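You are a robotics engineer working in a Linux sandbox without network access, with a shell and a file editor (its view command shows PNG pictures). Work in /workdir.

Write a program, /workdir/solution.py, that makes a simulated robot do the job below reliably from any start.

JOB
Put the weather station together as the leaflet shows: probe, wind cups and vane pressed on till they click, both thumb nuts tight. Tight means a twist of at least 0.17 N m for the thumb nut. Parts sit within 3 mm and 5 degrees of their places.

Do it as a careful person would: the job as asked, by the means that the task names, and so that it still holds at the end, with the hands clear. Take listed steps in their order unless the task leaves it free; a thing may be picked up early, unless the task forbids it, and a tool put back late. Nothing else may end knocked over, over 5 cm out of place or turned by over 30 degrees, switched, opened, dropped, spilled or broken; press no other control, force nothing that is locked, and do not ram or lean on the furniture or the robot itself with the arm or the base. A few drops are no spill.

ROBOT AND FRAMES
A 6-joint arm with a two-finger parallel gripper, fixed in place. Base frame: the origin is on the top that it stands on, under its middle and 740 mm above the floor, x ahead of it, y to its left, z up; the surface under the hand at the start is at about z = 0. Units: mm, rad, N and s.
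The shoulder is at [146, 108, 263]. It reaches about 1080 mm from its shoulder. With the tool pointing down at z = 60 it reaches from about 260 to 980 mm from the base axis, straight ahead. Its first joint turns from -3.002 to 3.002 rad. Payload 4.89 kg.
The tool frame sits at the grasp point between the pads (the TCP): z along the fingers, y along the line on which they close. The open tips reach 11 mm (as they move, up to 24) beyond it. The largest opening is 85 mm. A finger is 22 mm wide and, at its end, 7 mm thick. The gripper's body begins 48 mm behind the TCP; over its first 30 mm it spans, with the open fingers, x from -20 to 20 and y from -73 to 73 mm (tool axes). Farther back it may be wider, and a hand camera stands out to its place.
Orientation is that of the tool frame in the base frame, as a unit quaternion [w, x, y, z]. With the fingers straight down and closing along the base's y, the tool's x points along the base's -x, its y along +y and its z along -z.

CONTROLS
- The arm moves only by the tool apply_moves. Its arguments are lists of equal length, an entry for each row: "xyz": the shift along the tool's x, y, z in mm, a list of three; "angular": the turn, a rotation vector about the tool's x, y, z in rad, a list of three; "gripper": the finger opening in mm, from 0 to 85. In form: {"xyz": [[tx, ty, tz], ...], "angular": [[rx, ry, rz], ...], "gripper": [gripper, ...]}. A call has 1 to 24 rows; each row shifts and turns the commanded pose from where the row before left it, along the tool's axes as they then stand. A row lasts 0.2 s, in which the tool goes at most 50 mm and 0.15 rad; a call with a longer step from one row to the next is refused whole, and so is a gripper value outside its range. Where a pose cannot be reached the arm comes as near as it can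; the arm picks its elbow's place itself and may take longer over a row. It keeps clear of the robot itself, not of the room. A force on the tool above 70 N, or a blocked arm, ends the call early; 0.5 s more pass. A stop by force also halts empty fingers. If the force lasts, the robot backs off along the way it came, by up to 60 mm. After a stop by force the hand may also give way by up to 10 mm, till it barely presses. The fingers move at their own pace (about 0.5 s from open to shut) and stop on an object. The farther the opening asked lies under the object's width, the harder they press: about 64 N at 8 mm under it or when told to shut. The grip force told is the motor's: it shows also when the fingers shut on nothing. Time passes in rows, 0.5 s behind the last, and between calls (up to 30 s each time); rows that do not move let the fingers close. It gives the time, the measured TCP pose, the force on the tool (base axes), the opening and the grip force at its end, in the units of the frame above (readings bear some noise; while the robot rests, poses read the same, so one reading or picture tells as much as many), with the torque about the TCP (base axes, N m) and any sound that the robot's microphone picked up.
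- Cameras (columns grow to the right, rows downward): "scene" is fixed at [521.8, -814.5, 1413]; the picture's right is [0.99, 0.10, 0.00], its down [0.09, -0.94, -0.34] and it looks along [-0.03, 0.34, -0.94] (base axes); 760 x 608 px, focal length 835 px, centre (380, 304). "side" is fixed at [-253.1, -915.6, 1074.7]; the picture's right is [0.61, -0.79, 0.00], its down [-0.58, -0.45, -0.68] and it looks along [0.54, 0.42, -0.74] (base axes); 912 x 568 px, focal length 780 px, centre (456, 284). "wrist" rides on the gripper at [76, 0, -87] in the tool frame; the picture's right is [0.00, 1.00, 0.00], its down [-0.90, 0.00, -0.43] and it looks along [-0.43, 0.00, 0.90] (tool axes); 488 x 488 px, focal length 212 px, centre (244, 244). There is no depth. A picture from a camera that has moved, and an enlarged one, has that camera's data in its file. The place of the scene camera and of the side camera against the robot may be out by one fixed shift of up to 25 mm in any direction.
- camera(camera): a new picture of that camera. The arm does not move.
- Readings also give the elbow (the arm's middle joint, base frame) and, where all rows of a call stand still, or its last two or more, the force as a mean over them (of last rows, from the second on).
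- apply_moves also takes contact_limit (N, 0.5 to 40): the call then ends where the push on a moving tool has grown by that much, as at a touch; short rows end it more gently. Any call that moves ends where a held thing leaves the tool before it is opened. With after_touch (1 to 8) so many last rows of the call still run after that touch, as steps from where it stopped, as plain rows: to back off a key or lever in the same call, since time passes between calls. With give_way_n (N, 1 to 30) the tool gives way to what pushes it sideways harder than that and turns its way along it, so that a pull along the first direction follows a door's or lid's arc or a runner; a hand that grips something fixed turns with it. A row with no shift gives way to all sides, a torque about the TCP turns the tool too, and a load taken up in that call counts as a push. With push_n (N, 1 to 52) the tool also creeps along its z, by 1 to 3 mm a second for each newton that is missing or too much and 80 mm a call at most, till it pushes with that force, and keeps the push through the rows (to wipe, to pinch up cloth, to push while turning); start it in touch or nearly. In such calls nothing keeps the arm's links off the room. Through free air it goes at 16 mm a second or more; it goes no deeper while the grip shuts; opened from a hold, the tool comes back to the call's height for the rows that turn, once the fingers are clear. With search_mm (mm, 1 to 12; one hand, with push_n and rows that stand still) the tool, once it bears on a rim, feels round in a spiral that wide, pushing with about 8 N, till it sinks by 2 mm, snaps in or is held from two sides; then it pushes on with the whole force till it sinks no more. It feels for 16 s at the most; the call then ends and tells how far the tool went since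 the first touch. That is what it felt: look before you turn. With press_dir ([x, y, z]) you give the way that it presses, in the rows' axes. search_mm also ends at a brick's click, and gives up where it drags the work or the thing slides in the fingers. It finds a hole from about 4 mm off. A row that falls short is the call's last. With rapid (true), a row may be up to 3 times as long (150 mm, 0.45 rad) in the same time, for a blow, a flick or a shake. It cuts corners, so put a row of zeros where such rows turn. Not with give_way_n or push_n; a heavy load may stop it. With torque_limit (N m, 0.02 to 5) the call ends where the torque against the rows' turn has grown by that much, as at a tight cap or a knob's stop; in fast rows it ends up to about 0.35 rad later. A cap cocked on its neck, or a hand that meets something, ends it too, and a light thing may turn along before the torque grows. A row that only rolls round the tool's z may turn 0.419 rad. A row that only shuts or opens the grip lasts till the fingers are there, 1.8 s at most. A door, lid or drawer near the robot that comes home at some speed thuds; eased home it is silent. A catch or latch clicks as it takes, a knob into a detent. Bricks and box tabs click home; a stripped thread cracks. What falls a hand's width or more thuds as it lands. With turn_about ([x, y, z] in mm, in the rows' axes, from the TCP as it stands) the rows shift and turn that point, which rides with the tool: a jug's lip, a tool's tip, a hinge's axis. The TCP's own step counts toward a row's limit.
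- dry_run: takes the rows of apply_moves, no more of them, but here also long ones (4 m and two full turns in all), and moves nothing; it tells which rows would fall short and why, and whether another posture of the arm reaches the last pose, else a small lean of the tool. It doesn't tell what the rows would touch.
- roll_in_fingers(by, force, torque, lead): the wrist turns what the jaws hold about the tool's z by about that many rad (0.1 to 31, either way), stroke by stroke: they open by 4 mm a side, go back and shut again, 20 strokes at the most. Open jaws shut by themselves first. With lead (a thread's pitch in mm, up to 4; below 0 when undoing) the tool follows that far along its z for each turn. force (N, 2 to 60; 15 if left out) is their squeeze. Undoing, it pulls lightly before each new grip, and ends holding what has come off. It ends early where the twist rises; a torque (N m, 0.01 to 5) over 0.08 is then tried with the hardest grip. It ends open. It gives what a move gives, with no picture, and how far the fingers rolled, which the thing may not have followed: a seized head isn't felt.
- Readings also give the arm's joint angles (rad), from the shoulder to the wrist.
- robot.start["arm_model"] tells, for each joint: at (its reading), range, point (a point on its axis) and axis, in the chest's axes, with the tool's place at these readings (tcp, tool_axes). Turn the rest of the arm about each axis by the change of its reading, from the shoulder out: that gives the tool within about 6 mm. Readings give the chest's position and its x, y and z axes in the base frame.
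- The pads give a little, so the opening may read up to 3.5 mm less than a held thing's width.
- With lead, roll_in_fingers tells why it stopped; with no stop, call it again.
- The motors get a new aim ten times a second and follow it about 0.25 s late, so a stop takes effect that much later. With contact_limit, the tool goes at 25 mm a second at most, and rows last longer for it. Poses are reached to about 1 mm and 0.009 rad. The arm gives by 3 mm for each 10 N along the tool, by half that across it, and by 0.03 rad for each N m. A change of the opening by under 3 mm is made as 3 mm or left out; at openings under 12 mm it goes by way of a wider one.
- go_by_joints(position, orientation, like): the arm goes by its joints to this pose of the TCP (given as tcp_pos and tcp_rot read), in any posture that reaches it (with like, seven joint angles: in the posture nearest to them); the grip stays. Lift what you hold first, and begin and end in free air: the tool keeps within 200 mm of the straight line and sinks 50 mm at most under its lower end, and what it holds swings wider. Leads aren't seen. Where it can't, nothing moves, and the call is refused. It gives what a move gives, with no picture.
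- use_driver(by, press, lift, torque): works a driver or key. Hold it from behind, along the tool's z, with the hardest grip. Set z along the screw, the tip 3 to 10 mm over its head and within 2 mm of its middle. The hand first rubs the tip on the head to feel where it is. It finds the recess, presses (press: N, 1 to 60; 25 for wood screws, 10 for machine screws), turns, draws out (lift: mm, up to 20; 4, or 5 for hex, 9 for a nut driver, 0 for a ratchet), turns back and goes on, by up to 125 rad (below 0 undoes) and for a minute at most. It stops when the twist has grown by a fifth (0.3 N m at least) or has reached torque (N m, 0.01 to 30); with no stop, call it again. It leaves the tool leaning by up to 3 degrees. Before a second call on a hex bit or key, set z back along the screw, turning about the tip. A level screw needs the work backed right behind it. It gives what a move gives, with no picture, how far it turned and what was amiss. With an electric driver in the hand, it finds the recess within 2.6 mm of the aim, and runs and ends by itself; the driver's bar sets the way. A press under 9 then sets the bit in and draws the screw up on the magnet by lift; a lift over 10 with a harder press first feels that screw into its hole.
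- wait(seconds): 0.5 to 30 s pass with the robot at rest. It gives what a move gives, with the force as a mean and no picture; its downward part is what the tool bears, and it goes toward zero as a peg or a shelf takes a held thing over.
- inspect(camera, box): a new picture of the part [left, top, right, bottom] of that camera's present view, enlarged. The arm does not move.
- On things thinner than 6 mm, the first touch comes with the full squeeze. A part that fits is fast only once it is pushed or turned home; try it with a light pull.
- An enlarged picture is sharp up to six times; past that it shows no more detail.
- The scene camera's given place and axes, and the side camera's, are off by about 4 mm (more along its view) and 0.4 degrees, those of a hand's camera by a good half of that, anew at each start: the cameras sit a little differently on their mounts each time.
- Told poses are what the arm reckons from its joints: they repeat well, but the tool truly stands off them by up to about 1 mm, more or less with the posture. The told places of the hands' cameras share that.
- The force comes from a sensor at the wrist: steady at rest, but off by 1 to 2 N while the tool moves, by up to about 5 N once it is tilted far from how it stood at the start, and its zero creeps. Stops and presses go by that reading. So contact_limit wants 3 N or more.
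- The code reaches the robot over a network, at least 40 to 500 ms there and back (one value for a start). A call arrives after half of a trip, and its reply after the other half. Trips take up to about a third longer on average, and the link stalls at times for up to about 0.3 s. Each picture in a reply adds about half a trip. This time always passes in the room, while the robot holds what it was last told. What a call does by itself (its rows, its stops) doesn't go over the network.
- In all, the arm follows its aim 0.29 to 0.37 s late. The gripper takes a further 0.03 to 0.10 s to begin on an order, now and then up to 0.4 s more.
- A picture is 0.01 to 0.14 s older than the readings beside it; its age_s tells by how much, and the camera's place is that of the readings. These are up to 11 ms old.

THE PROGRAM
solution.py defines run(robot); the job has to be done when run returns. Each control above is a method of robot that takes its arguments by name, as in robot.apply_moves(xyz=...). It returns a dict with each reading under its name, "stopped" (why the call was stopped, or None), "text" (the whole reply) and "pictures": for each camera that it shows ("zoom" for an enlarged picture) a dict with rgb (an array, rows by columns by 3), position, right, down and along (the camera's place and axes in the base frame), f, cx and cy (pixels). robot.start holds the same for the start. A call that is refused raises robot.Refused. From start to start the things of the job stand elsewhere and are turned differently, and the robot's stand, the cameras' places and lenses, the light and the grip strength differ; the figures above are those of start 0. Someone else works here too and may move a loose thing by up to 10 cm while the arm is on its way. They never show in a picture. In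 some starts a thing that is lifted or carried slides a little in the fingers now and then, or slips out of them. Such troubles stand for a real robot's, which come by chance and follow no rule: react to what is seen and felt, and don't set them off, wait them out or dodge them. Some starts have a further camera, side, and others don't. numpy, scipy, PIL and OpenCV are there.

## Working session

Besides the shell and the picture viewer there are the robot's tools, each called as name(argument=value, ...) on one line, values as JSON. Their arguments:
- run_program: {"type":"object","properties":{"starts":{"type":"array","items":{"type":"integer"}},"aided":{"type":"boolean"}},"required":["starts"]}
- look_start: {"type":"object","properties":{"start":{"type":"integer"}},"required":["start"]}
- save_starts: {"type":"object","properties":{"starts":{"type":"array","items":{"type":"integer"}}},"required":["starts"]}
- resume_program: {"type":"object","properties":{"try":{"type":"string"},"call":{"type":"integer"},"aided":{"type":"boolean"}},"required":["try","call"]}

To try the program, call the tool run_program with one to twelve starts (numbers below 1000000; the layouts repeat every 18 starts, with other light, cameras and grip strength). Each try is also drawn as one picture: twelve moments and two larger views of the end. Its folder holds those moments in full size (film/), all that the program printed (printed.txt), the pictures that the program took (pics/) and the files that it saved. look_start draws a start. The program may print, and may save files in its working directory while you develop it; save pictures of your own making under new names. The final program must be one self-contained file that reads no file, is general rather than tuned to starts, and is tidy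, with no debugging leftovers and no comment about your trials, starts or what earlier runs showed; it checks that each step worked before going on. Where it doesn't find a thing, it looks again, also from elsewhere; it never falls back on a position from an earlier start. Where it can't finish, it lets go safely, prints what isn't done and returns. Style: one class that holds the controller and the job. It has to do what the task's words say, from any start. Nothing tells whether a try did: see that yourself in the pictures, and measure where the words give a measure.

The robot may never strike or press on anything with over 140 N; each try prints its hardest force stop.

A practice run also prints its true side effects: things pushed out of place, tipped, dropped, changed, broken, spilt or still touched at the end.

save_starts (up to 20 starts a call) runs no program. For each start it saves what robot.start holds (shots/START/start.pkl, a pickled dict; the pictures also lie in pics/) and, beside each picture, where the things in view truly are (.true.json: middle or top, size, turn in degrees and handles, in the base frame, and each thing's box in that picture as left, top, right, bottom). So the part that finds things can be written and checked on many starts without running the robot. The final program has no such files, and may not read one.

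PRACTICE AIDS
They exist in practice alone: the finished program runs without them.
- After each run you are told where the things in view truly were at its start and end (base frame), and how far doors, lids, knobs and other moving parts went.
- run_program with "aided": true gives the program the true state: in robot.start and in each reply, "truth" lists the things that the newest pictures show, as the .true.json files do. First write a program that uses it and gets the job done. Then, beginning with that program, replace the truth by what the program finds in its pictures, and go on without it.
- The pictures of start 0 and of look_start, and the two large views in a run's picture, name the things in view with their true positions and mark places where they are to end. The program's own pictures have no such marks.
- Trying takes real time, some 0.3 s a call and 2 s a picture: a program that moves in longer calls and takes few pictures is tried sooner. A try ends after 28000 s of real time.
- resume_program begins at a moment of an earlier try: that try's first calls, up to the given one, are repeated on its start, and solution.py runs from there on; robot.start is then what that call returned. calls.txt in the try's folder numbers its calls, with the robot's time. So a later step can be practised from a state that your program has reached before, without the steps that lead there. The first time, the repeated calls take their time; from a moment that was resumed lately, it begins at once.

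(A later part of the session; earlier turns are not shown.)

```bash
cd /workdir; sed -n 330,680p dev/src/60_ctrl.py
```

```text
        view = self.look("scene")
        for rough in detect(view, ["station"], SHOULDER * (1, 1, 0), 1050)[:1]:
            self.leaflet = self.find_leaflet(view, rough)
        self.sparing_leaflet = True
        with suppress(*self.troubles):
            if self.leaflet and gap(0 * X) < 15 and self.check_leaflet() and gap(0 * X) < -4:
                far = next((far for far in range(15, 120, 5) if gap(aside(self.leaflet) * far) > 12), 120)
                self.slide_leaflet(self.leaflet.frame[:3, 3] + aside(self.leaflet) * far)
        self.sparing_leaflet = False
        self.leaflet = self.leaflet if self.leaflet_measured else None

    def calibrate(self):
        """Measures the station, and the hand camera's true place on the gripper, in views from all sides."""
        views, start = [], self.station.frame
        first = yaw_of(self.tool @ DOWN) + self.joints[5]
        for x, turn, lean in ((40, 2.4, 0), (40, 1.6, .6), (SPEED_X + 20, .8, 0), (40, .8, 0), (40, 0, .6),
                              (VANE_X - 20, -.8, 0), (40, -.8, 0), (40, -1.6, .6), (40, -2.4, 0)):
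            points = carry(start, list(product((x - 75, x + 75), (-45, 45), (50, ROD_TOP))))
            facing = spin(Z, first + turn) @ spin(Y, -lean) @ DOWN
            if any(self.travel(facing_point(facing, points.mean(0), distance)) for distance in (215, 260)):
                views.append(self.look("wrist", points))
                views[-1].hiders += shape_of(*self.built()[1:])
        if len(views) < 3:
            raise RuntimeError("the hand cannot get round the station")
        values, share = fit_edges(views, PARTS["station"].shape,
                                  lambda v, seen: (nudged(start, start, v), seen.told @ pose(v[6:9], v[9:])),
                                  (4, 4, 2, FIXED, FIXED, .02, 2.5, 2.5, 4, .005, .005, .005), 6)
        if share < CONVINCING:
            raise RuntimeError("the views of the station do not agree")
        self.station.frame, self.fixes["wrist"] = nudged(start, start, values), pose(values[6:9], values[9:])

    def register_overview(self, rough):
        """Corrects the scene camera's place so that it shows the station where it truly is."""
        view = self.overview
        start = pose((middle_of(self.station) - middle_of(rough)) * (1, 1, 0)) @ view.frame
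        values, share = fit_edges([view], PARTS["station"].shape, lambda v, seen: (self.station.frame, pose(v) @ start),
                                  (4, 4, 12), 6)
        view.frame = pose(values) @ start if share > .3 else start
        self.fixes["scene"] = inverse(view.told) @ view.frame

    def take_stock(self):
        """Measures the station and the cameras, and notes the loose things; tells whether it could."""
        try:
            rough = self.find_station()
            self.calibrate()
        except self.troubles as error:
            print(f"station: {error}")
            return False
        self.register_overview(rough)
        if not self.leaflet_measured:
            self.leaflet = self.find_leaflet(self.overview, self.station)
        self.update_things(self.overview, middle_of(self.station), WORK_RADIUS)
        return True

    def prepare(self):
        self.send(raised(self.tool, max(0, SAFE_HEIGHT - self.tool[2, 3])))
        self.clear_shoulder()
        if not any(self.take_stock() for _ in range(3)):
            raise RuntimeError("the station could not be measured")

    def sight(self, kind, point):
        """Looks round a point on the table or on the station; returns the nearest loose thing of this kind, if any."""
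        aloft = point[2] > ALOFT
        if not self.look_down_at(point + Z * 8, 270, self.built() if point[2] < BEAM_TOP / 2 else []):
            return None
        self.set_fingers(WIDE_OPEN)
        view = self.look()
        if aloft:
            self.things = [thing for thing in self.things if foot_of(thing)[2] < ALOFT]
            found = [self.perched(thing, view) for thing in detect(view, [kind], point, 75, fallen=kind, floor=point[2])]
        else:
            found = [thing for thing in self.update_things(view, point, 190) if thing.kind == kind]
        for thing in sorted(filter(None, found), key=lambda thing: norm(middle_of(thing) - point)):
            if aloft or kind == self.fallen:
                if self.measure_fallen(thing):
                    self.things += [thing] if aloft else []
                    return thing
            elif self.measure(thing, [self.look_closely(thing)], 3):
                return thing
        return None

    def stack_top(self):
        return max([DECK] + [part.frame[2, 3] + (PLATE_HEIGHT + PARTS[part.kind].top) / 2
                             for part in self.fitted if part.kind in ("plate", "lid")])

    def perches(self):
        """Points on the station round which a falling thing may come to lie."""
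        on_beam, on_foot = [(x, 0, BEAM_TOP) for x in (-60, 45, 150)], [(0, y, FOOT_TOP) for y in (-44, 44)]
        return list(carry(self.station.frame, [(0, 0, self.stack_top()), *on_beam, *on_foot]))

    def perched(self, thing, view):
        """Moves a thing along the line of sight onto the level of the station that bears it; None if it is not loose there."""
        eye, middle, foot = view.frame[:3, 3], middle_of(thing), foot_of(thing)
        for level in sorted((self.stack_top(), POST_TOP + PIN_REST, RING_TOP, BEAM_TOP, FOOT_TOP), reverse=True):
            shift = (eye - middle) * (self.table() + level - foot[2]) / (eye - middle)[2]
            if clearance(np.array([[*(foot + shift - 2 * Z), PARTS[thing.kind].radius / 4]]), shape_of(*self.built())) < 0:
                loose = all(norm(middle + shift - middle_of(part)) > 8 for part in self.built()[1:])
                return altered(thing, frame=pose(shift) @ thing.frame) if loose else None
        return None

    def note_fall(self, thing):
        """Notes that a thing has fallen from this pose, and where to look for it first."""
        point, self.fallen = middle_of(thing), thing.kind
        perches = [perch for perch in self.perches()
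                   if norm((perch - point)[:2]) < 110 and BEAM_TOP / 2 < perch[2] < point[2]]
        self.leads = [*perches, point * (1, 1, 0)]

    def bare_table(self, point, radius):
        """What share of a ring round a point the scene camera has shown as bare table."""
        pixels = project(self.overview, point + COMPASS * radius).astype(int)
        pixels = pixels[in_picture(self.overview, pixels)]
        return self.overview.bare[pixels[:, 1], pixels[:, 0]].sum() / len(COMPASS)

    def places_for(self, kind):
        """The points round which to look for a loose thing: where it fell, where it was seen, then everywhere."""
        while self.leads:
            yield self.leads.pop(0)
        for again in (False, True):
            if again:
                self.update_things(self.survey(), middle_of(self.station), WORK_RADIUS)
            guesses = [thing for thing in self.things if thing.kind == kind]
            yield from map(foot_of, sorted(guesses, key=lambda thing: remoteness(middle_of(thing)) / 10 - thing.score))
        yield from carry(self.station.frame, [X * (SPEED_X - 16), X * (VANE_X + 16)])
        yield from self.perches()
        round_about = carry(self.station.frame, list(product((40, -200, 280, -440, 520), (-130, 130), [0])))
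        yield from (spot for spot in round_about if self.bare_table(spot, 90) > .3)

    def find(self, kind):
        """A loose thing of this kind, measured closely."""
        for point in self.places_for(kind):
            if thing := self.sight(kind, point):
                return thing
        raise RuntimeError(f"no loose {kind} is to be seen")

    # ------------------------------------------------------------ taking things

    def plan(self, thing, targets, rise):
        """The best way to take a thing and bring it down, from `rise` above, to one of these (pose, cost) targets."""
        width, solids = PARTS[thing.kind].width, self.obstacles(without=thing)
        beside = solids + shape_of(thing)

        @by_pose
        def unease(tool):
            return strain(joints_for(tool)) + self.wariness(tool)

        @by_pose
        def taking(tool):
            path = [joints_for(backed(tool, distance)) for distance in (0, 15, 30, APPROACH)]
            return min((crowding(self.room(path, width + spare, beside)) + cost + strain(path[-1]), width + spare)
                       for spare, cost in ((18, 0), (10, .3)))

        @by_pose
        def setting(tool):
            path = [joints_for(backed(tool, distance)) for distance in (20, APPROACH)]
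            path += [joints_for(raised(tool, height)) for height in np.arange(0, rise + 55, 10)]
            return crowding(min(self.room(path, width + spare, solids) for spare in (0, 10))) + strain(path[-1])

        frames, costs, options = np.array([frame for frame, _ in targets]), np.array([cost for _, cost in targets]), []
        floor = foot_of(thing)[2] + 1 if foot_of(thing)[2] > ALOFT else self.table()
        for tool, pick_cost in grasps(thing, floor, firm=rise > 0) if targets else ():
            ends = frames @ inverse(thing.frame) @ tool
            slants = np.arccos(np.clip(-ends[:, 2, 2], -1, 1))
            totals = costs + pick_cost + unease(tool) + 3 * slants ** 2 + .5 * (ends[:, 2, 0] > .3)
            options += [(totals[k], tool, ends[k], frames[k]) for k in np.flatnonzero((slants < MOST_SLANT) & (totals < 50))]
        best, least = None, 50
        for cost, tool, end, target in sorted(options, key=lambda option: option[0]):
            if cost > least - .1:
                break
            if (cost := cost + taking(tool)[0]) < least and (cost := cost + unease(end)) < least:
                if (cost := cost + setting(end)) < least:
                    best, least = SimpleNamespace(grasp=inverse(thing.frame) @ tool, opening=taking(tool)[1], target=target), cost
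        return best

    def pick(self, thing, plan):
        """Takes the thing as planned, lifts it a little and measures how it sits in the fingers."""
        model = PARTS[thing.kind]
        self.set_fingers(plan.opening)
        if not self.travel(backed(thing.frame @ plan.grasp, APPROACH)):
            self.mishaps.append(thing.frame @ plan.grasp)
            raise RuntimeError(f"there is no free way to the {thing.kind}")
        if not self.measure(thing, [self.look_closely(thing)], 1.5):
            raise RuntimeError(f"the {thing.kind} is no longer where it was")
        goal = thing.frame @ plan.grasp
        self.send(backed(goal, 22))
        self.send(backed(goal, 4), contact_limit=6)
        if apart(self.tool, goal) < 7:
            self.settle(backed(goal, 3), .5)
            self.send(goal, contact_limit=6)
        if apart(self.tool, goal) > 2.5:
            self.send(backed(goal, APPROACH))
            raise RuntimeError(f"the fingers met something on their way to the {thing.kind}")
        self.set_fingers(model.width - 7)
        if not -4 < self.width - model.width < 2:
            self.set_fingers(plan.opening)
            self.send(backed(goal, APPROACH))
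            raise RuntimeError(f"the fingers did not close on the {thing.kind}")
        self.things = [other for other in self.things if other is not thing]
        self.overview.bare |= cv2.dilate(outline(self.overview, thing).astype(np.uint8), np.ones((9, 9))) > 0
        self.held = thing_at(thing.kind, inverse(self.tool) @ thing.frame, 0)
        self.held.frame[1, 3] -= carry(self.held.frame, Z * model.pinch)[1]
        floor = foot_of(thing)[2]
        self.send(raised(self.tool, ROD_TOP + 2 - floor if floor > ALOFT else 2), contact_limit=10)
        self.send(backed(self.tool, APPROACH))
        self.measure_held()

    def measure_held(self):
        """Measures how the held thing sits in the fingers, searching more widely where it seems to have slid."""
        model, known = PARTS[self.held.kind], self.held.frame
        if self.width < model.width - 4.5:
            raise RuntimeError(SLIPPED)
        view = self.look_closely(self.held_thing())
        view.hiders = view.hiders + shape_of(*self.built())
        pivot = pose(carry(known, Z * model.pinch))

        def refit(start, slack, freedom=1.):
            values, share = fit_edges([view], model.shape, lambda v, seen: (self.tool @ nudged(start, pivot, v), seen.frame),
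                                      freedom * np.array([slack, .3, slack / 2, .01, slack / 40, slack / 120]), slack)
            return thing_at(self.held.kind, nudged(start, pivot, values), share)

        best = refit(known, 1.8)
        if self.held.score:
            unmoved = refit(known, 1, FIXED)
            best = unmoved if unmoved.score > best.score - .12 else best
        if best.score < .55:
            slid = max((refit(nudged(known, pivot, (x, 0, z, 0, tilt, 0)), 4)
                        for x, z, tilt in product((-5, 0, 5), (0, 6), (-.2, 0, .2))), key=lambda found: found.score)
            best = slid if slid.score > best.score + .2 else best
        if best.score < CONVINCING:
            raise RuntimeError(f"the {self.held.kind} does not sit in the fingers as it should")
        self.held = best

    def drag(self, thing):
        """Slides a thing toward open table with the shut finger tips pressed on its top; tells whether there was a way."""
        solids, body = self.obstacles(without=thing), dots(thing)
        middle = np.append(middle_of(thing)[:2], body[:, 2].max())
        beside_bore = thing.frame[:3, 1] * 22 * (thing.kind == "plate")
        shifts = []
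        for far, turn in product((70, 130), np.arange(16) * PI / 8):
            shift = (self.station.frame @ spin(Z, turn))[:3, 0] * far
            gaps = [clearance(moved(pose(shift * share), body), solids) for share in np.linspace(0, 1, 7)]
            if min(gaps) > min(3, gaps[0] - 1):
                shifts.append((remoteness(middle + shift) - gaps[-1] / 40, shift))
        self.set_fingers(0)
        for _, shift in sorted(shifts, key=lambda each: each[0])[:8]:
            def free(goal):
                path = [joints_for(pose(shift * share - Z * 25) @ goal) for share in np.linspace(0, 1, 7)]
                return self.room(path, 0, solids) > 2 and max(map(strain, path)) < 99

            spot = middle + beside_bore * np.sign(beside_bore @ shift)
            if self.travel_to_any(((raised(tool, 25), cost) for tool, cost in fingertip_poses(spot)), free):
                deepest = raised(self.tool, -25 - min(np.ptp(body[:, 2]), PLATE_HEIGHT + 1))
                if not (self.measure(thing, [self.look_closely(thing)], 3) and self.send(deepest, contact_limit=3)):
                    raise RuntimeError(f"the {thing.kind} is no longer where it was")
                self.send(*(pose(shift * k / 12) @ self.tool for k in range(1, 13)),
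                          push_n=5, press_dir=(-self.tool[2, :3]).tolist())
                thing.frame = pose(shift) @ thing.frame
                self.send(raised(self.tool, 40))
                return True
        return False

    def slide(self, thing, grips, opening, shift):
        """Takes a big thing by one of these grips and slides it along the table."""
        solids = self.obstacles()

        def free(goal):
            return self.room([joints_for(backed(goal, -depth)) for depth in range(0, 91, 15)], opening, solids) > 3

        self.set_fingers(opening)
        if not self.travel_to_any(((backed(grip, 90), k / 20) for k, grip in enumerate(grips)), free):
            raise RuntimeError(f"the fingers cannot get at the {thing.kind}")
        above = self.tool
        if self.send(backed(above, -90), contact_limit=6):
            self.send(above)
            raise RuntimeError(f"the fingers met something on their way to the {thing.kind}")
        self.set_fingers(0)
        self.send(*(pose(shift * k / 12) @ self.tool for k in range(1, 13)))
        thing.frame = pose(shift) @ thing.frame
        self.set_fingers(opening)
        self.send(backed(self.tool, 90))

    def can_slide_station(self, shift):
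        """Whether the station can go this way without coming up against anything."""
        solids = STAND + shape_of(*self.things, *([self.leaflet] if self.leaflet else []))
        gaps = [clearance(moved(pose(shift * share), dots(self.station)), solids) for share in np.linspace(0, 1, 6)]
        return min(gaps) > min(2, gaps[0] - 2) and gaps[-1] > 2

    def slide_station(self, shift):
        """Takes the station by its beam and slides it along the table."""
        opening = BEAM_WIDTH + 16
        grips = [self.station.frame @ pose((along, 0, 34 + tip_reach(opening)), Z * turn) @ spin(Y, lean) @ DOWN
                 for lean, along, turn in product((0, .25, -.25), (-60, 42.5, 145), (0, PI))]
        self.slide(self.station, grips, opening, shift)
        self.station_shift = self.station_shift + shift
        self.relocate_station(slid=True)

    def uncover(self, thing):
        """Slides the station a little away from a thing that lies under or beside it; tells whether it did."""
        column = np.vstack([dots(thing) * (1, 1, 0, 0) + (0, 0, height, 0) for height in (FOOT_TOP, BEAM_TOP, POST_TOP)])

        def gain(shift):
            gaps = [clearance(moved(pose(-shift * times), column), shape_of(*self.built())) for times in range(3)]
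            return gaps[1] + gaps[2] - 2 * gaps[0]

        ways = [sign * STATION_SHIFT * axis for axis, sign in product(self.station.frame[:3, :2].T, (1, -1))]
        for shift in sorted(ways, key=gain, reverse=True) if foot_of(thing)[2] < ALOFT else ():
            if gain(shift) > 10 and norm(self.station_shift + shift) < 3.5 * STATION_SHIFT and self.can_slide_station(shift):
                self.slide_station(shift)
                return True
        return False

    def set_free(self, thing):
        """Slides the station from a thing and the thing into the open, by turns, as either may be of no use."""
        self.station_first = not self.station_first
        means = (self.uncover, self.drag) if self.station_first else (self.drag, self.uncover)
        if not any(way(thing) for way in means):
            raise RuntimeError(f"the fingers cannot get at the {thing.kind}")

    def make_way(self, step, thing):
        """Slides the leaflet aside, for the time being, if it keeps the arm from a thing; tells whether it did."""
        known = self.leaflet
        for far in (50, 90) if known else ():
            self.leaflet = shifted = altered(known, frame=pose(aside(known) * far) @ known.frame)
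            helps = self.plan(thing, self.seats(step), step.rise) or self.plan(thing, self.parking(thing.kind), 0)
            self.leaflet = known
            if helps and clearance(dots(self.station), shape_of(shifted)) > 5:
                self.slide_leaflet(shifted.frame[:3, 3])
                return True
        return False

    def holding_at(self, frame):
        """The tool pose that puts the held thing in this pose."""
        return frame @ inverse(self.held.frame)

    def let_go(self):
        """Opens the fingers and draws them back; returns the thing where it was left."""
        thing, self.held = self.held_thing(), None
        self.set_fingers(PARTS[thing.kind].width + 10)
        self.send(backed(self.tool, APPROACH))
        return thing

    def parking(self, kind, as_fallen=True):
        """The poses in which a thing can be left on bare table in easy reach, with a cost for each.

        One that has landed upside down is left leaning, so that it tips over the right way, or else as it is.
        """
        model, solids, spots = PARTS[kind], self.obstacles(), []
        rests = [(rest, 0) for rest in model.rests]
        for fall in model.falls if kind == self.fallen else ():
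            if lean_of(fall) < 2:
                rests.append((fall, 0))
```

```bash
cd /workdir; sed -n 680,990p dev/src/60_ctrl.py
```

```text
                rests.append((fall, 0))
            else:
                rests += [(grounded(model, spin(X, LEANING), drop), drop / 10) for drop in (0, 25)] + [(fall, 18)] * as_fallen
        for x, y in product(range(-480, 570, 40), range(-240, 250, 40)):
            spot = carry(self.station.frame, (x, y, 0))
            if remoteness(spot) < 2.5 and self.bare_table(spot, model.radius + 25) > .9:
                gap = clearance(balls(spot, spot + Z * 60, model.radius + 30, 3), solids)
                spots.append((remoteness(spot) + norm(spot - self.tool[:3, 3]) / 400 - gap / 15 + 3, x, y, gap))
        chosen = []
        for cost, x, y, gap in sorted(spots):
            spot = self.station.frame @ pose((x, y, 0))
            if gap > -10 and len(chosen) < 9 and all(apart(spot, other) > 75 for _, other in chosen):
                chosen.append((cost, spot))
        return [(spot @ spin(Z, turn) @ centred(model, rest), cost + extra)
                for (cost, spot), (rest, extra), turn in product(chosen, rests, np.arange(12) * PI / 6)]

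    def put_down(self, step):
        """Lays the held thing on the table, if possible so that it can be taken on from there."""
        solids, righted = self.obstacles(), self.parking(step.kind, as_fallen=False)
        goals = [(raised(tool, 25), cost + 3 * (PI - lean_of(tool)) ** 2) for frame, cost in self.parking(step.kind)
                 if PI - lean_of(tool := self.holding_at(frame)) < MOST_SLANT]

        def roomy(goal):
            return self.room([joints_for(raised(goal, -25)), joints_for(backed(goal, 25))], self.width + 10, solids) > -.5

        def handy(goal):
            thing = thing_at(step.kind, raised(goal, -25) @ self.held.frame)
            if not roomy(goal):
                return False
            if lean_of(thing.frame) > 2:
                return self.plan(thing, righted, 0)
            return abs(lean_of(thing.frame) - LEANING) < .1 or self.plan(thing, self.seats(step), step.rise)

        if not (self.travel_to_any(goals, handy) or self.travel_to_any(goals, roomy)):
            raise RuntimeError(f"there is nowhere to put the {step.kind} down")
        self.send(raised(self.tool, -29), contact_limit=4)
        self.things.append(thing_at(step.kind, grounded(PARTS[step.kind], self.let_go().frame, self.table())))

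    # ------------------------------------------------------------ fitting things

    def seats(self, step):
        """The poses in which a part may be set on its place, with a cost for each; the vane may be turned later."""
        period = PARTS[step.kind].period
        turns = np.arange(0, 2 * PI - .01, period if 0 < period < 2 * PI else PI / 6)
        return [(self.station.frame @ step.seat @ spin(Z, turn), 2 * (period == 2 * PI and turn > 0)) for turn in turns]

    def check_station(self, step, seat):
        """Measures the station afresh round a place, from where the held thing passes on its way there."""
        hover = self.holding_at(raised(self.station.frame @ seat, step.rise + 25))
        mark = step.seat[:3, 3] + Z * step.rise

        def merit(tool):
            hiders = placed(tool, hand_shape(self.width) + shape_of(self.held)) + shape_of(*self.built()[1:])
            seen = visible_edges(altered(self.lenses["wrist"], frame=tool @ self.mount, hiders=hiders),
                                 PARTS["station"].shape, self.station.frame)
            detour = norm((tool - self.tool)[:2, 3]) + norm((hover - tool)[:2, 3])
            weights = seen.scale * np.exp(-norm(seen.points - mark) / 40 - detour / 80)
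            return weights.sum() * unit(seen.eye - mark)[2] ** 4

        vantages = [pose(shift) @ hover for shift in (0 * X, *COMPASS[::2] * 40, *COMPASS[1::2] * 80 + Z * 20)]
        points = mark + np.array(list(product((-50, 50), (-45, 45), (-30, 0))))
        for vantage in islice(filter(self.travel, sorted(vantages, key=merit, reverse=True)), 2):
            if self.measure(self.station, [self.look("wrist", carry(self.station.frame, points))], 2.5, turning=False):
                return
        raise RuntimeError("the station is not to be seen where it was")

    def set_on(self, step, seat):
        """Lowers the held thing onto its place by touch; where it catches at the entry, tries round about."""
        for attempt, offset in enumerate(((0, 0), (0, 0), (1, 0), (-1, 0), (0, 1), (0, -1), (2, 0), (-2, 0))):
            if attempt < 2:
                self.check_station(step, seat)
            sideways = unit(self.holding_at(self.station.frame @ seat)[:3, 1] * (1, 1, 0))
            frame = pose(.9 * (offset[0] * np.cross(sideways, Z) + offset[1] * sideways)) @ self.station.frame @ seat
            if not self.travel(self.holding_at(raised(frame, step.rise + 15))):
                self.mishaps.append(self.holding_at(frame))
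                raise RuntimeError(f"there is no free way to the place of the {step.name}")
            self.measure_held()
            above = self.holding_at(raised(frame, step.rise + 3))
            if not self.send(above, contact_limit=5):
                self.settle(above)
                stop = step.rest - 1.5 if step.fastening == "click" else -4
                self.send(raised(self.tool, stop - step.rise - 3), contact_limit=7)
            if (inverse(frame) @ self.held_thing().frame)[2, 3] < step.rest + 2:
                return
            self.send(raised(above, 12), contact_limit=15)
        raise RuntimeError(f"the {step.name} would not go on")

    @staticmethod
    def turned_off(step, frame):
        """Whether a part that is to be pressed home points the wrong way in this pose on the station."""
        period = PARTS[step.kind].period
        return step.fastening == "click" and period > 0 and abs(wrap(yaw_of(frame), period)) > .045

    def push_down(self, step, sideways=0 * X):
        """Pushes a part down in small steps, along a line `sideways` off the tool; tells whether it clicked."""
        self.clicked, start, unloaded, ordered = False, self.tool, self.force, 0 * X
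        with suppress(RuntimeError):
            while not (self.clicked or ordered[2] < -36 or norm(self.force - unloaded) > PRESS_FORCE
                       or (start - self.tool)[2, 3] > step.rest + 4):
                shift = (sideways * (ordered[2] < -3) + (start - self.tool)[:3, 3]) * (1, 1, 0) - 2 * Z
                ordered = ordered + shift
                self.send(*[pose(shift) @ self.tool] * 2)
            self.send(*[pose(sideways + (self.tool - start)[2, 3] * Z - ordered) @ self.tool] * 2)
        return self.clicked

    def leave_on(self, step, seat, home=False):
        """Records that a part now rests on the station, or has been pressed home there."""
        part = thing_at(step.kind, raised(seat, 0 if home else step.rest))
        self.fitted.append(altered(part, fast=home or not step.fastening, tries=0))

    def bring(self, step, thing):
        """Takes a part to its place and leaves it there; where it lies awkwardly, only moves it somewhere better."""
        if plan := self.plan(thing, self.seats(step), step.rise):
            seat = inverse(self.station.frame) @ plan.target
            self.pick(thing, plan)
            self.set_on(step, seat)
            self.leave_on(step, seat, home=step.kind == "probe" and self.push_down(step))
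            self.let_go()
        elif plan := self.plan(thing, self.parking(thing.kind), 0):
            self.pick(thing, plan)
            self.put_down(step)
        elif not self.make_way(step, thing):
            self.set_free(thing)

    def check_part(self, step):
        """Looks at the part last set on the station and notes how it is turned; forgets it if it is not there."""
        turns = {"probe": SOCKET_PLAY, "wheel": PIN_PLAY, "vane": PIN_PLAY}.get(step.kind, [0 * X])
        for distance in (190, 230, 170):
            thing = self.built()[-1]
            starts = [(thing.frame @ pose(turn=turn), 0) for turn in turns]
            if self.look_down_at(middle_of(thing), distance) and self.measure_among(
                    thing, [self.look_closely(thing)], starts, 1.2 if step.kind == "probe" else 2):
                record = self.fitted[-1]
                record.frame = record.frame @ spin(Z, yaw_of(inverse(self.station.frame @ record.frame) @ thing.frame))
                return thing
            self.mishaps.append(self.tool)
        self.fitted.pop()
        self.note_fall(thing)
        raise RuntimeError(f"the {thing.kind} is not on the station")

    def hover_over(self, step, height, opening):
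        """Takes the upright hand to a part's place, with the tips of these fingers `height` above its seat."""
        goal = self.station.frame @ step.seat @ pose(Z * (height + tip_reach(opening)))
        self.set_fingers(opening)
        if not self.travel_to_any((goal @ spin(Z, turn) @ pose(Z * 25) @ DOWN, 0) for turn in np.arange(12) * PI / 6):
            raise RuntimeError(f"there is no free way to the {step.name}")
        goal = goal @ spin(Z, yaw_of(inverse(goal) @ self.tool @ DOWN)) @ DOWN
        if self.send(goal, contact_limit=6):
            raise RuntimeError(f"the fingers met something above the {step.name}")
        self.settle(goal)
        return goal

    def feel_top(self, step):
        """Touches a part's top with the shut fingers and tells how far it stands off its seat."""
        margin = step.rest + 6
        above = self.hover_over(step, PARTS[step.kind].top + margin, 0)
        self.send(backed(above, -margin - 4), contact_limit=3)
        return margin - apart(self.tool, above)

    def press_home(self, step, thing):
        """Presses on a part with the shut fingers until it clicks, drawing its top back on the way if it leans."""
        if self.feel_top(step) < -2.5:
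            self.fitted.pop()
            self.note_fall(thing)
            raise RuntimeError(f"the {step.name} is not on the station")
        clicked = self.push_down(step, -thing.frame[:3, 2] * (1, 1, 0) * PARTS[step.kind].top)
        self.send(raised(self.tool, 12))
        if not clicked and self.feel_top(step) > step.rest / 2:
            raise RuntimeError(f"the {step.name} did not click")
        self.send(backed(self.tool, 25))

    def tighten(self, step):
        """Runs the nut down its rod until the twist reaches the torque, and feels that it is seated."""
        opening, height = PARTS["nut"].width + 10, self.fitted[-1].frame[2, 3] - step.seat[2, 3]
        above = self.hover_over(step, 24, opening)
        for _ in range(4):
            goal = backed(above, max(height + 3.5, 5) - 24)
            if self.send(pose(goal[:3, 3] - self.tool[:3, 3]) @ self.tool, contact_limit=6):
                raise RuntimeError(f"the fingers met something at the {step.name}")
            self.settle(pose(goal[:3, 3] - self.tool[:3, 3]) @ self.tool)
            reply = self.note(self.robot.roll_in_fingers(by=31 if height > 3 else 16, force=15, torque=NUT_TORQUE,
                                                         lead=THREAD_PITCH))
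            height -= reply["fingers rolled"] / (2 * PI) * THREAD_PITCH
            if reply["stopped"]:
                break
        self.send(backed(self.tool, APPROACH))
        height = self.feel_top(step)
        self.send(backed(self.tool, 25))
        self.fitted[-1].frame = raised(step.seat, max(height, 0))
        if "torque" not in str(reply["stopped"]) or height > 1.5:
            raise RuntimeError(f"the {step.name} did not come tight")

    # ------------------------------------------------------------ the job

    def relocate_station(self, slid=False):
        """Measures the station anew if it has been slid or does not stand where it stood."""
        if not self.look_down_at(middle_of(self.station), 400):
            raise RuntimeError("there is no free way to the station")
        seen, known = altered(self.station), self.station.frame
        view, posts = self.look(), [X * SPEED_X, X * VANE_X]
        if self.measure(seen, [view], 4) and not slid and norm(carry(seen.frame - known, posts)).max() < 4:
            return
        found = detect(view, ["station"], middle_of(seen), 200, lambda frame: frame[:3, 0] @ known[:3, 0] > .5)
        starts = [seen.frame, *(raised(each.frame, known[2, 3]) for each in found[:1])]
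        if not self.measure_among(self.station, [view], [(start, 0) for start in starts], 6):
            self.station.frame = known
        self.calibrate()

    def recover(self, step):
        """Gets the hand clear and empty, and makes sure of where the station is."""
        self.send(*[self.tool] * 3)
        if self.held and self.width < PARTS[self.held.kind].width - 4.5:
            lost, self.held = self.held_thing(), None
            self.note_fall(lost)
            place = inverse(self.station.frame @ step.seat) @ lost.frame
            if norm(place[:2, 3]) < 4 and len(self.fitted) == self.done:
                self.leave_on(step, step.seat @ spin(Z, yaw_of(place)))
        if not self.held:
            self.set_fingers(min(WIDE_OPEN, self.width + 6))
            self.send(backed(self.tool, 25), contact_limit=20)
        self.send(raised(self.tool, np.clip(190 - self.tool[2, 3], 0, 110)), contact_limit=20)
        self.relocate_station()
        if self.held:
            self.put_down(step)

    def advance(self, step):
        """Does what is next for a step of the leaflet; tells whether the step is now seen to be done."""
        if len(self.fitted) == self.done:
            if not self.leaflet_measured:
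                self.check_leaflet()
            self.bring(step, self.find(step.kind))
            return False
        thing, record = self.check_part(step), self.fitted[-1]
        if self.turned_off(step, record.frame) and not record.fast:
            self.fitted.pop()
            self.things.append(thing)
            self.bring(step, thing)
        elif not record.fast or lean_of(thing.frame) > MOST_LEAN[min(record.tries, 2)]:
            record.tries += 1
            if step.fastening == "click":
                self.press_home(step, thing)
            else:
                self.tighten(step)
            record.frame, record.fast = raised(record.frame, (step.seat - record.frame)[2, 3]), True
        elif norm(self.station_shift) > STATION_SHIFT + 1 and self.can_slide_station(-self.station_shift):
            self.slide_station(-self.station_shift)
        else:
            return True
        return False

    def fit(self, step):
        """Carries out one step of the leaflet, in as many rounds as it takes."""
        self.mishaps, self.leads, self.station_first, errors, troubled = [], [], False, [], False
        for _ in range(30):
            try:
                if troubled:
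                    self.recover(step)
                troubled = False
                if self.advance(step):
                    return
            except self.troubles as error:
                print(f"{step.name}: {error}")
                self.mishaps.append(self.tool)
                errors.append(str(error))
                troubled = True
                if errors.count(str(error)) > 3 and str(error) != SLIPPED:
                    break
        raise RuntimeError(f"the {step.name} could not be fitted")

    def stand_down(self):
        """Sets down what the fingers hold on whatever is below it, and lifts the hand clear."""
        if self.held:
            self.send(raised(self.tool, -self.tool[2, 3]), contact_limit=4)
            self.let_go()
        self.send(raised(self.tool, max(0, 250 - self.tool[2, 3])), contact_limit=15)

    def put_leaflet_back(self):
        for _ in range(3):
            with suppress(*self.troubles):
                self.sparing_leaflet = False
                self.check_leaflet()
                self.sparing_leaflet = shoulder_gap(self.joints[:1], shape_of(self.leaflet)) > 0
                return self.slide_leaflet(self.leaflet_home)
        print("Not done: the leaflet is not back in its place.")

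    def work(self):
        try:
            self.prepare()
            for step in STEPS[self.done:]:
                self.fit(step)
                self.done += 1
            print("The weather station is assembled.")
        except self.troubles as error:
            print(f"Stopped: {error}. Not done: {', '.join(step.name for step in STEPS[self.done:])}.")
        with suppress(*self.troubles):
            self.stand_down()
        if norm(self.station_shift) > STATION_SHIFT + 1:
            print("Not done: the station is not back in its place.")
        if self.leaflet_home is not None:
            self.put_leaflet_back()


def run(robot):
    Assembler(robot).work()
```

```bash
cd /workdir; cat dev/src/20_parts.py dev/src/50_plan.py
```

```text
# ---------------------------------------------------------------- the parts
# Each has its origin in the middle of its underside and z upward as it is fitted.
# The station's origin lies on the table under the probe's socket, with x toward the vane's post.
# The railing is given in the frame of the leaflet, which stands roughly parallel to it.

SPEED_X, RAIN_X, VANE_X, ROD_Y, BEAM_WIDTH, PLATE_HEIGHT, PIN_REST = -110, 85, 195, 32, 43.8, 16, 1.6
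ALOFT, FOOT_TOP, BEAM_TOP, DECK, RING_TOP, POST_TOP, PIN_TOP, ROD_TOP = 6, 10, 50, 56, 76, 95, 107, 131.5


def station_shape():
    shape = [solid((0, FOOT_TOP), 2, "dark", (127, 48), (42.5, 0, 0)),
             solid((29, BEAM_TOP), 3, "white", (174.4, 18.9), (42.5, 0, 0), low=0, top=1),
             solid((BEAM_TOP, DECK), 6.4, "white", (12.65, 35.6), top=1),
             solid((DECK, 66), 8.9, "dark", low=-1, top=-1, side=-1),
             solid((BEAM_TOP, 63.9), 29.1, "white", at=X * RAIN_X, top=0),
             solid((63.9, 74), 24.5, "white", at=X * RAIN_X),
             solid((74, RING_TOP), (24.5, 22.5), "white", at=X * RAIN_X),
             solid(RING_TOP, 11.9, "dark", at=X * RAIN_X, top=-1)]
    for y in (-ROD_Y, ROD_Y):
        shape += [solid((DECK, ROD_TOP - 1), 2.95, at=Y * y, side=0),
                  solid((ROD_TOP - 1, ROD_TOP), (2.95, 2), at=Y * y, top=0)]
    for x, radius in ((SPEED_X, 3), (VANE_X, 4.5)):
        shape += [solid((BEAM_TOP, POST_TOP), (14, 10.05), "white", at=X * x, top=0, side=0),
                  solid((POST_TOP, PIN_TOP - 1), radius, at=X * x, side=0),
                  solid((PIN_TOP - 1, PIN_TOP), (radius, radius - 1.05), at=X * x, top=0)]
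    return shape


def plate_shape(*middle):
    return [solid((0, 9), 14.8, "white", (12.25, 35.25), low=1, top=1),
            solid((9, PLATE_HEIGHT), (14.8, 6.8), "white", (12.25, 35.25)), *middle,
            *(solid(PLATE_HEIGHT, 3.6, at=Y * y, top=-1) for y in (-ROD_Y, ROD_Y))]


def hub_shape(colour):
    return [solid((0, 12.4), 14.95, colour, low=0, top=0, side=0), solid((12.4, 47), 11, colour, side=0),
            solid((47, 50), (11, 8), colour, top=0, side=0)]


def wheel_shape():
    steps = np.radians([0, 22.5, 45, 67.5, 89])
    arm = [solid(16.9 * np.sin(pair), 16.9 * np.cos(pair), "black", at=(50, 2, 19), turn=X * PI / 2,
                 low=0 if pair[0] == 0 else None, side=0) for pair in zip(steps, steps[1:])]
    arm.append(solid((16, 22), 0, "black", (12, 2), X * 22))
    return hub_shape("black") + [body for k in range(3) for body in placed(spin(Z, k * 2 * PI / 3), arm)]


def vane_shape():
    boom = [solid((-44, 32), 0, "red", (3, 3)), solid((-60, -44), 5.45, top=0, side=0), solid((-74.5, -60), (.3, 5.45), side=0)]
    fin = [solid((-1, 1), 0, "red", (4.3, (high - low) / 2), (x, 0, (high + low) / 2), X * PI / 2)
           for x, low, high in ((35, 17.4, 27.6), (43.5, 13.8, 33), (52, 10.2, 38.4), (60.5, 7, 43), (69, 6.6, 43.4))]
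    rim_line = [(x, 0, z) for x, z in ((32, 19.2), (60.2, 7), (72.9, 7), (72.9, 43), (60.3, 43), (32, 25.1))]
    fin += [bar(start, end, 1, colour="red", side=0) for start, end in zip(rim_line, rim_line[1:])]
    return hub_shape("red") + placed(pose(Z * 22, Y * PI / 2), boom) + fin


def part(shape, colour, rests, period, falls=(), **grip):
    """`rests` are the poses in which it lies on the table, `falls` further ones in which it may land.

    It looks the same after a turn by `period`.
    The fingers take it where it is `width` thick, at the height `pinch`, with their tips `bite` beyond.
    """
    hulls = np.array([corners(body) for body in shape])
    points = np.vstack([carry(body.frame, rim(body, end, 18)[0]) for body in shape for end in (0, 1)])
    points = points[np.unique((points / 5).round(), axis=0, return_index=True)[1]]
    middle = (hulls.min((0, 1)) + hulls.max((0, 1))) / 2 * (1 if period == 2 * PI else Z)
    return SimpleNamespace(shape=shape, colour=colour, rests=rests, falls=list(falls), period=period, hulls=hulls,
                           points=points, middle=middle, radius=norm(hulls - middle).max(), top=hulls[..., 2].max(), **grip)


def centred(model, rest):
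    """The pose `rest`, shifted so that the part's middle lies over the origin."""
    return pose(-carry(rest, model.middle) * (1, 1, 0)) @ rest


def grounded(model, frame, floor):
    """The pose raised or lowered so that the part's lowest point is at this height."""
    return raised(frame, floor - lowest(model, frame))


def lowest(model, frame):
    return carry(frame, model.hulls)[..., 2].min()


def on_side(radius):
    return pose(Z * radius, X * PI / 2)


def overturned(height):
    return pose(Z * height, X * PI)


UPRIGHT = [np.eye(4)]
BOARD = pose((0, -20, 132), X * 1.05)
RAILING = [solid((0, 150), 0, half=(1500, 300), at=Y * 475, turn=Z * turn) for turn in (-.15, .15)]
PARTS = {
    "station": part(station_shape(), "white", UPRIGHT, 2 * PI),
    "leaflet": part(placed(BOARD, [solid((-3, 0), 0, "paper", (211, 152), top=0)]) + [solid((0, 2), 0, None, (208, 92))],
                    "paper", UPRIGHT, 2 * PI),
    "holder": part([solid((0, 9), 2, "orange", (26.5, 26.5)), solid((9, 23), 12, "orange", top=0, side=0),
                    solid(23, 5.25, top=-1)], "orange", UPRIGHT, PI / 2),
    "probe": part([solid((0, 1.4), (3.1, 4.3), low=0, side=0), solid((1.4, 9), 4.3, side=0),
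                   solid((9, 29), 7.5, "orange", low=0, top=0, side=0), solid((29, 43), 7, "steel", side=0),
                   solid((43, 46), (7, 5), "steel", top=0, side=0)],
                  "orange", [on_side(7.5)], 0, width=15, pinch=23, bite=11),
    "plate": part(plate_shape(solid(PLATE_HEIGHT, 0, "collar", (16, 17)), solid(PLATE_HEIGHT, 12.1, "bore", top=-1)),
                  "white", UPRIGHT, PI, [overturned(16)], width=54, pinch=7, bite=5.5),
    "lid": part(plate_shape(solid((PLATE_HEIGHT, 17.1), 0, "cell", (15.95, 16.95), top=-1)), "white", UPRIGHT, PI,
                [overturned(17.1)], width=54, pinch=7, bite=5.5),
    "nut": part([solid(0, 4.3, low=0), solid((0, 4), 7, "brass", low=0),
                 solid((4, 14), 12.3, "brass", low=0, top=0, side=0), solid(14, 3.3, top=0)],
                "brass", UPRIGHT, 0, [on_side(12.3), overturned(14)], width=24.6, pinch=9, bite=5.5),
    "funnel": part([solid((0, 60), 28.95, "black", low=0, top=0, side=0), solid(60, 24.9, "black", top=0)],
                   "black", UPRIGHT, 0, [on_side(29)], width=58, pinch=46, bite=14),
    "wheel": part(wheel_shape(), "black", UPRIGHT, 2 * PI / 3, width=22, pinch=40, bite=11),
    "vane": part(vane_shape(), "red", [pose(Z * 16.8, X * 1.698) @ spin(Z, turn) for turn in (-.145, PI + .145)],
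                 2 * PI, UPRIGHT, width=22, pinch=43, bite=10),
}


def step(name, kind, at, entry, rest=0., fastening=None):
    """A part's seat on the station. It first meets the station at the height `entry`, and when merely
    set on it rests `rest` above its seat, to be fastened there by a "click" or a "thread"."""
    return SimpleNamespace(name=name, kind=kind, seat=pose(at), rise=entry - at[2], rest=rest, fastening=fastening)


STEPS = [step("probe", "probe", (0, 0, 57), 66, 6, "click"),
         *(step(f"louver plate {k + 1}", "plate", (0, 0, DECK + k * PLATE_HEIGHT), ROD_TOP) for k in range(3)),
         step("solar lid", "lid", (0, 0, DECK + 3 * PLATE_HEIGHT), ROD_TOP),
         *(step(f"thumb nut {k + 1}", "nut", (0, y, DECK + 4 * PLATE_HEIGHT), ROD_TOP, 5.7, "thread")
           for k, y in enumerate((-ROD_Y, ROD_Y))),
         step("rain funnel", "funnel", (RAIN_X, 0, 64), RING_TOP),
         step("wind cups", "wheel", (SPEED_X, 0, POST_TOP), PIN_TOP, PIN_REST, "click"),
         step("wind vane", "vane", (VANE_X, 0, POST_TOP), PIN_TOP, PIN_REST, "click")]


def thing_at(kind, frame, score=1.):
    return SimpleNamespace(kind=kind, frame=frame, score=score)


def middle_of(thing):
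    return carry(thing.frame, PARTS[thing.kind].middle)


def foot_of(thing):
    """The point under a thing's middle that is level with its lowest."""
    return np.append(middle_of(thing)[:2], lowest(PARTS[thing.kind], thing.frame))


def dots(thing):
    """Points all over a thing, as balls of no size."""
    points = carry(thing.frame, PARTS[thing.kind].points)
    return np.c_[points, np.zeros(len(points))]


def shape_of(*things):
    return [body for thing in things for body in placed(thing.frame, PARTS[thing.kind].shape)]


# ---------------------------------------------------------------- ways of taking and viewing things

def grasps(thing, floor, firm):
    """The tool poses from which the fingers can take a thing where it lies, with a cost for each.

    The pads reach past the axis of a lying thing; for a firm grasp they reach well past it,
    and they take a plate by its middle only.
    """
    model, lying = PARTS[thing.kind], lean_of(thing.frame) > 1
    sides, degrees = np.arange(24) * PI / 12, [0, 6, 12, 18, 25, 32]
    if lean_of(thing.frame) > 2:
        sides, degrees = sides[::2], [125, 132, 139, 146, 156, 168, 180]
    elif lying:
        sides, degrees = np.arange(48) * PI / 24, [30, 37, 44, 51, 58, 75, 90, 105, 125, 135]
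    shifts = (0, 30, -30) if model.period == PI and not firm else (0,)
    if model.period == PI:
        sides = (PI / 2, -PI / 2)
    tips = [(x, y * (model.width / 2 + 12), tip_reach(model.width)) for x in (-11, 11) for y in (-1, 1)]
    leans = np.unique(wrap(np.radians([*degrees, *np.negative(degrees)])).round(4))
    for side, lean, shift in product(sides, leans, shifts):
        tool = thing.frame @ pose((0, shift, model.pinch), Z * side) @ spin(Y, lean) @ DOWN
        tool = backed(tool, tip_reach(model.width) - model.bite)
        slant, roll = PI - lean_of(tool), abs(tool[2, 1])
        if slant > 1 or roll > .52:
            continue
        up = unit(Z - tool[2, 1] * tool[:3, 1])
        tool = pose(up * max(0, floor + 1.2 - carry(tool, tips)[:, 2].min()) / up[2]) @ tool
        depth = ((carry(thing.frame, Z * model.pinch) - carry(tool, tips)) @ up).max()
        if lying and depth > (3.5 if firm else 1):
            yield tool, 2 * roll + slant ** 2 + max(0, 6 - depth) / 2 + abs(shift) / 5
        elif not lying and carry(inverse(thing.frame) @ tool, tips)[:, 2].min() < model.pinch + 5:
            yield tool, 2 * roll + 6 * slant ** 2 + abs(shift) / 5


def landings(thing, floor):
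    """The poses in which a fallen thing may lie, on any side, level or propped up, with a handicap for the latter."""
    model, frames = PARTS[thing.kind], [thing.frame]
    for rest in model.rests + model.falls:
        spot = pose(np.append(middle_of(thing)[:2], floor), Z * (yaw_of(thing.frame) - yaw_of(rest)))
        if abs(rest[2, 2]) > .9:
            leans = np.array([0 * X, X * .12, X * -.12, X * .25, X * -.25, Y * .25, Y * -.25, Y * .5, Y * -.5])
            frames += [grounded(model, spot @ centred(model, rest) @ pose(turn=lean), floor) for lean in leans]
        else:
            frames += [spot @ spin(Z, k * PI / 6) @ centred(model, rest) for k in range(1 if model.period else 12)]
    return [(frame, .12 * askew(frame)) for frame in frames]


def fingertip_poses(point):
    """Tool poses in which the lowest edge of the shut fingers touches a point, with a cost for each."""
    outward = unit((point - SHOULDER) * (1, 1, 0))
    for lean, quarter in product(np.arange(-4, 5) * .2, range(4)):
        facing = spin(np.cross(outward, Z), lean) @ spin(Z, np.arctan2(outward[1], outward[0]) + quarter * PI / 2) @ DOWN
        tips = carry(facing, list(product((-11, 11), (-7, 7), [tip_reach(0)])))
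        yield pose(point - tips[tips[:, 2] < tips[:, 2].min() + .1].mean(0)) @ facing, 3 * abs(lean)


def facing_point(facing, target, distance):
    """The tool pose, turned as `facing`, whose camera sees the target from this distance, clear of the fingers."""
    return pose(target - carry(facing @ CAMERA, unit(np.array([0, -.32, 1])) * distance)) @ facing


def viewpoints(target, distance):
    """Tool poses from which the hand camera looks down at a point, with a cost for each."""
    across = np.cross(unit((target - SHOULDER) * (1, 1, 0)), Z)
    for lean in [across * angle for angle in (0, .25, -.25, .5, -.5, .75)] + [*COMPASS * .8]:
        for yaw in np.arange(12) * PI / 6:
            yield facing_point(pose(turn=lean) @ spin(Z, yaw) @ DOWN, target, distance), 4 * norm(lean)


def lifted(tool, height, outward):
    """The joints for this pose raised to a height and moved outward, or as near to that as the arm reaches."""
    way = unit((tool[:3, 3] - SHOULDER) * (1, 1, 0))
    for shift in (0, -40, 40, -80, 80, -130, 130, -200, -280, -400):
        joints = joints_for(pose(way * (outward + shift) + Z * max(0, height - tool[2, 3])) @ tool)
        if joints is not None and joints[1] > -.38:
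            return joints
    return None


def detours(start, goal, load):
    """Lists of stops, as joint angles, on ways from one tool pose to another; those that keep a load low come first."""
    if load and norm((goal - start)[:2, 3]) > 170:
        climb = np.diff([carry(tool @ load.frame, PARTS[load.kind].points)[:, 2].min() for tool in (start, goal)])[0]
        for beside in sorted((pose(way * 130) @ goal for way in COMPASS), key=lambda tool: apart(tool, start))[:6 * (climb > 50)]:
            yield [joints_for(raised(beside, -climb)), joints_for(beside)]
    for outward, height in product((0, 130, -130), (0, 130, 180, 230, 290, 350, 430)):
        yield [lifted(start, height, outward), lifted(goal, height, outward)]


def sweep(stops):
    """Joint angles in small steps along straight lines in joint space, pausing at each stop."""
    path = [stops[0]]
    for start, end in zip(stops, stops[1:]):
        if np.abs(end - start).max() > .008:
            count = max(np.abs(end - start).max() / .11, apart(links(start)[-1], links(end)[-1]) / 32)
            path += [*np.linspace(start, end, int(count) + 2)[1:], end]
    return path + [stops[-1]]


def strain(joints):
    """A cost for postures near the ends of the arm's reach or of its joints' ranges."""
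    if joints is None or abs(joints[4] - PI / 2) > 1.25 or joints[1] < -.38:
        return 99
    return 3 * max(0, .5 - joints[2]) + 8 * max(0, -.05 - joints[1]) + .04 * joints[5] ** 2 + 2 * max(0, abs(joints[5]) - 2.7)


def remoteness(point):
    """A cost for places far from the middle of the arm's reach."""
    return abs(norm((point - SHOULDER)[:2]) - 600) / 100


def aside(leaflet):
    """The way along the leaflet that leads away from the robot."""
    return leaflet.frame[:3, 0] * np.sign(leaflet.frame[:3, 0] @ (leaflet.frame[:3, 3] - SHOULDER))


def crowding(gap):
    """A cost for passing things closely."""
    return 99 if gap < 1.5 else .15 * max(0, 8 - gap) + .6 * max(0, 4 - gap)
```

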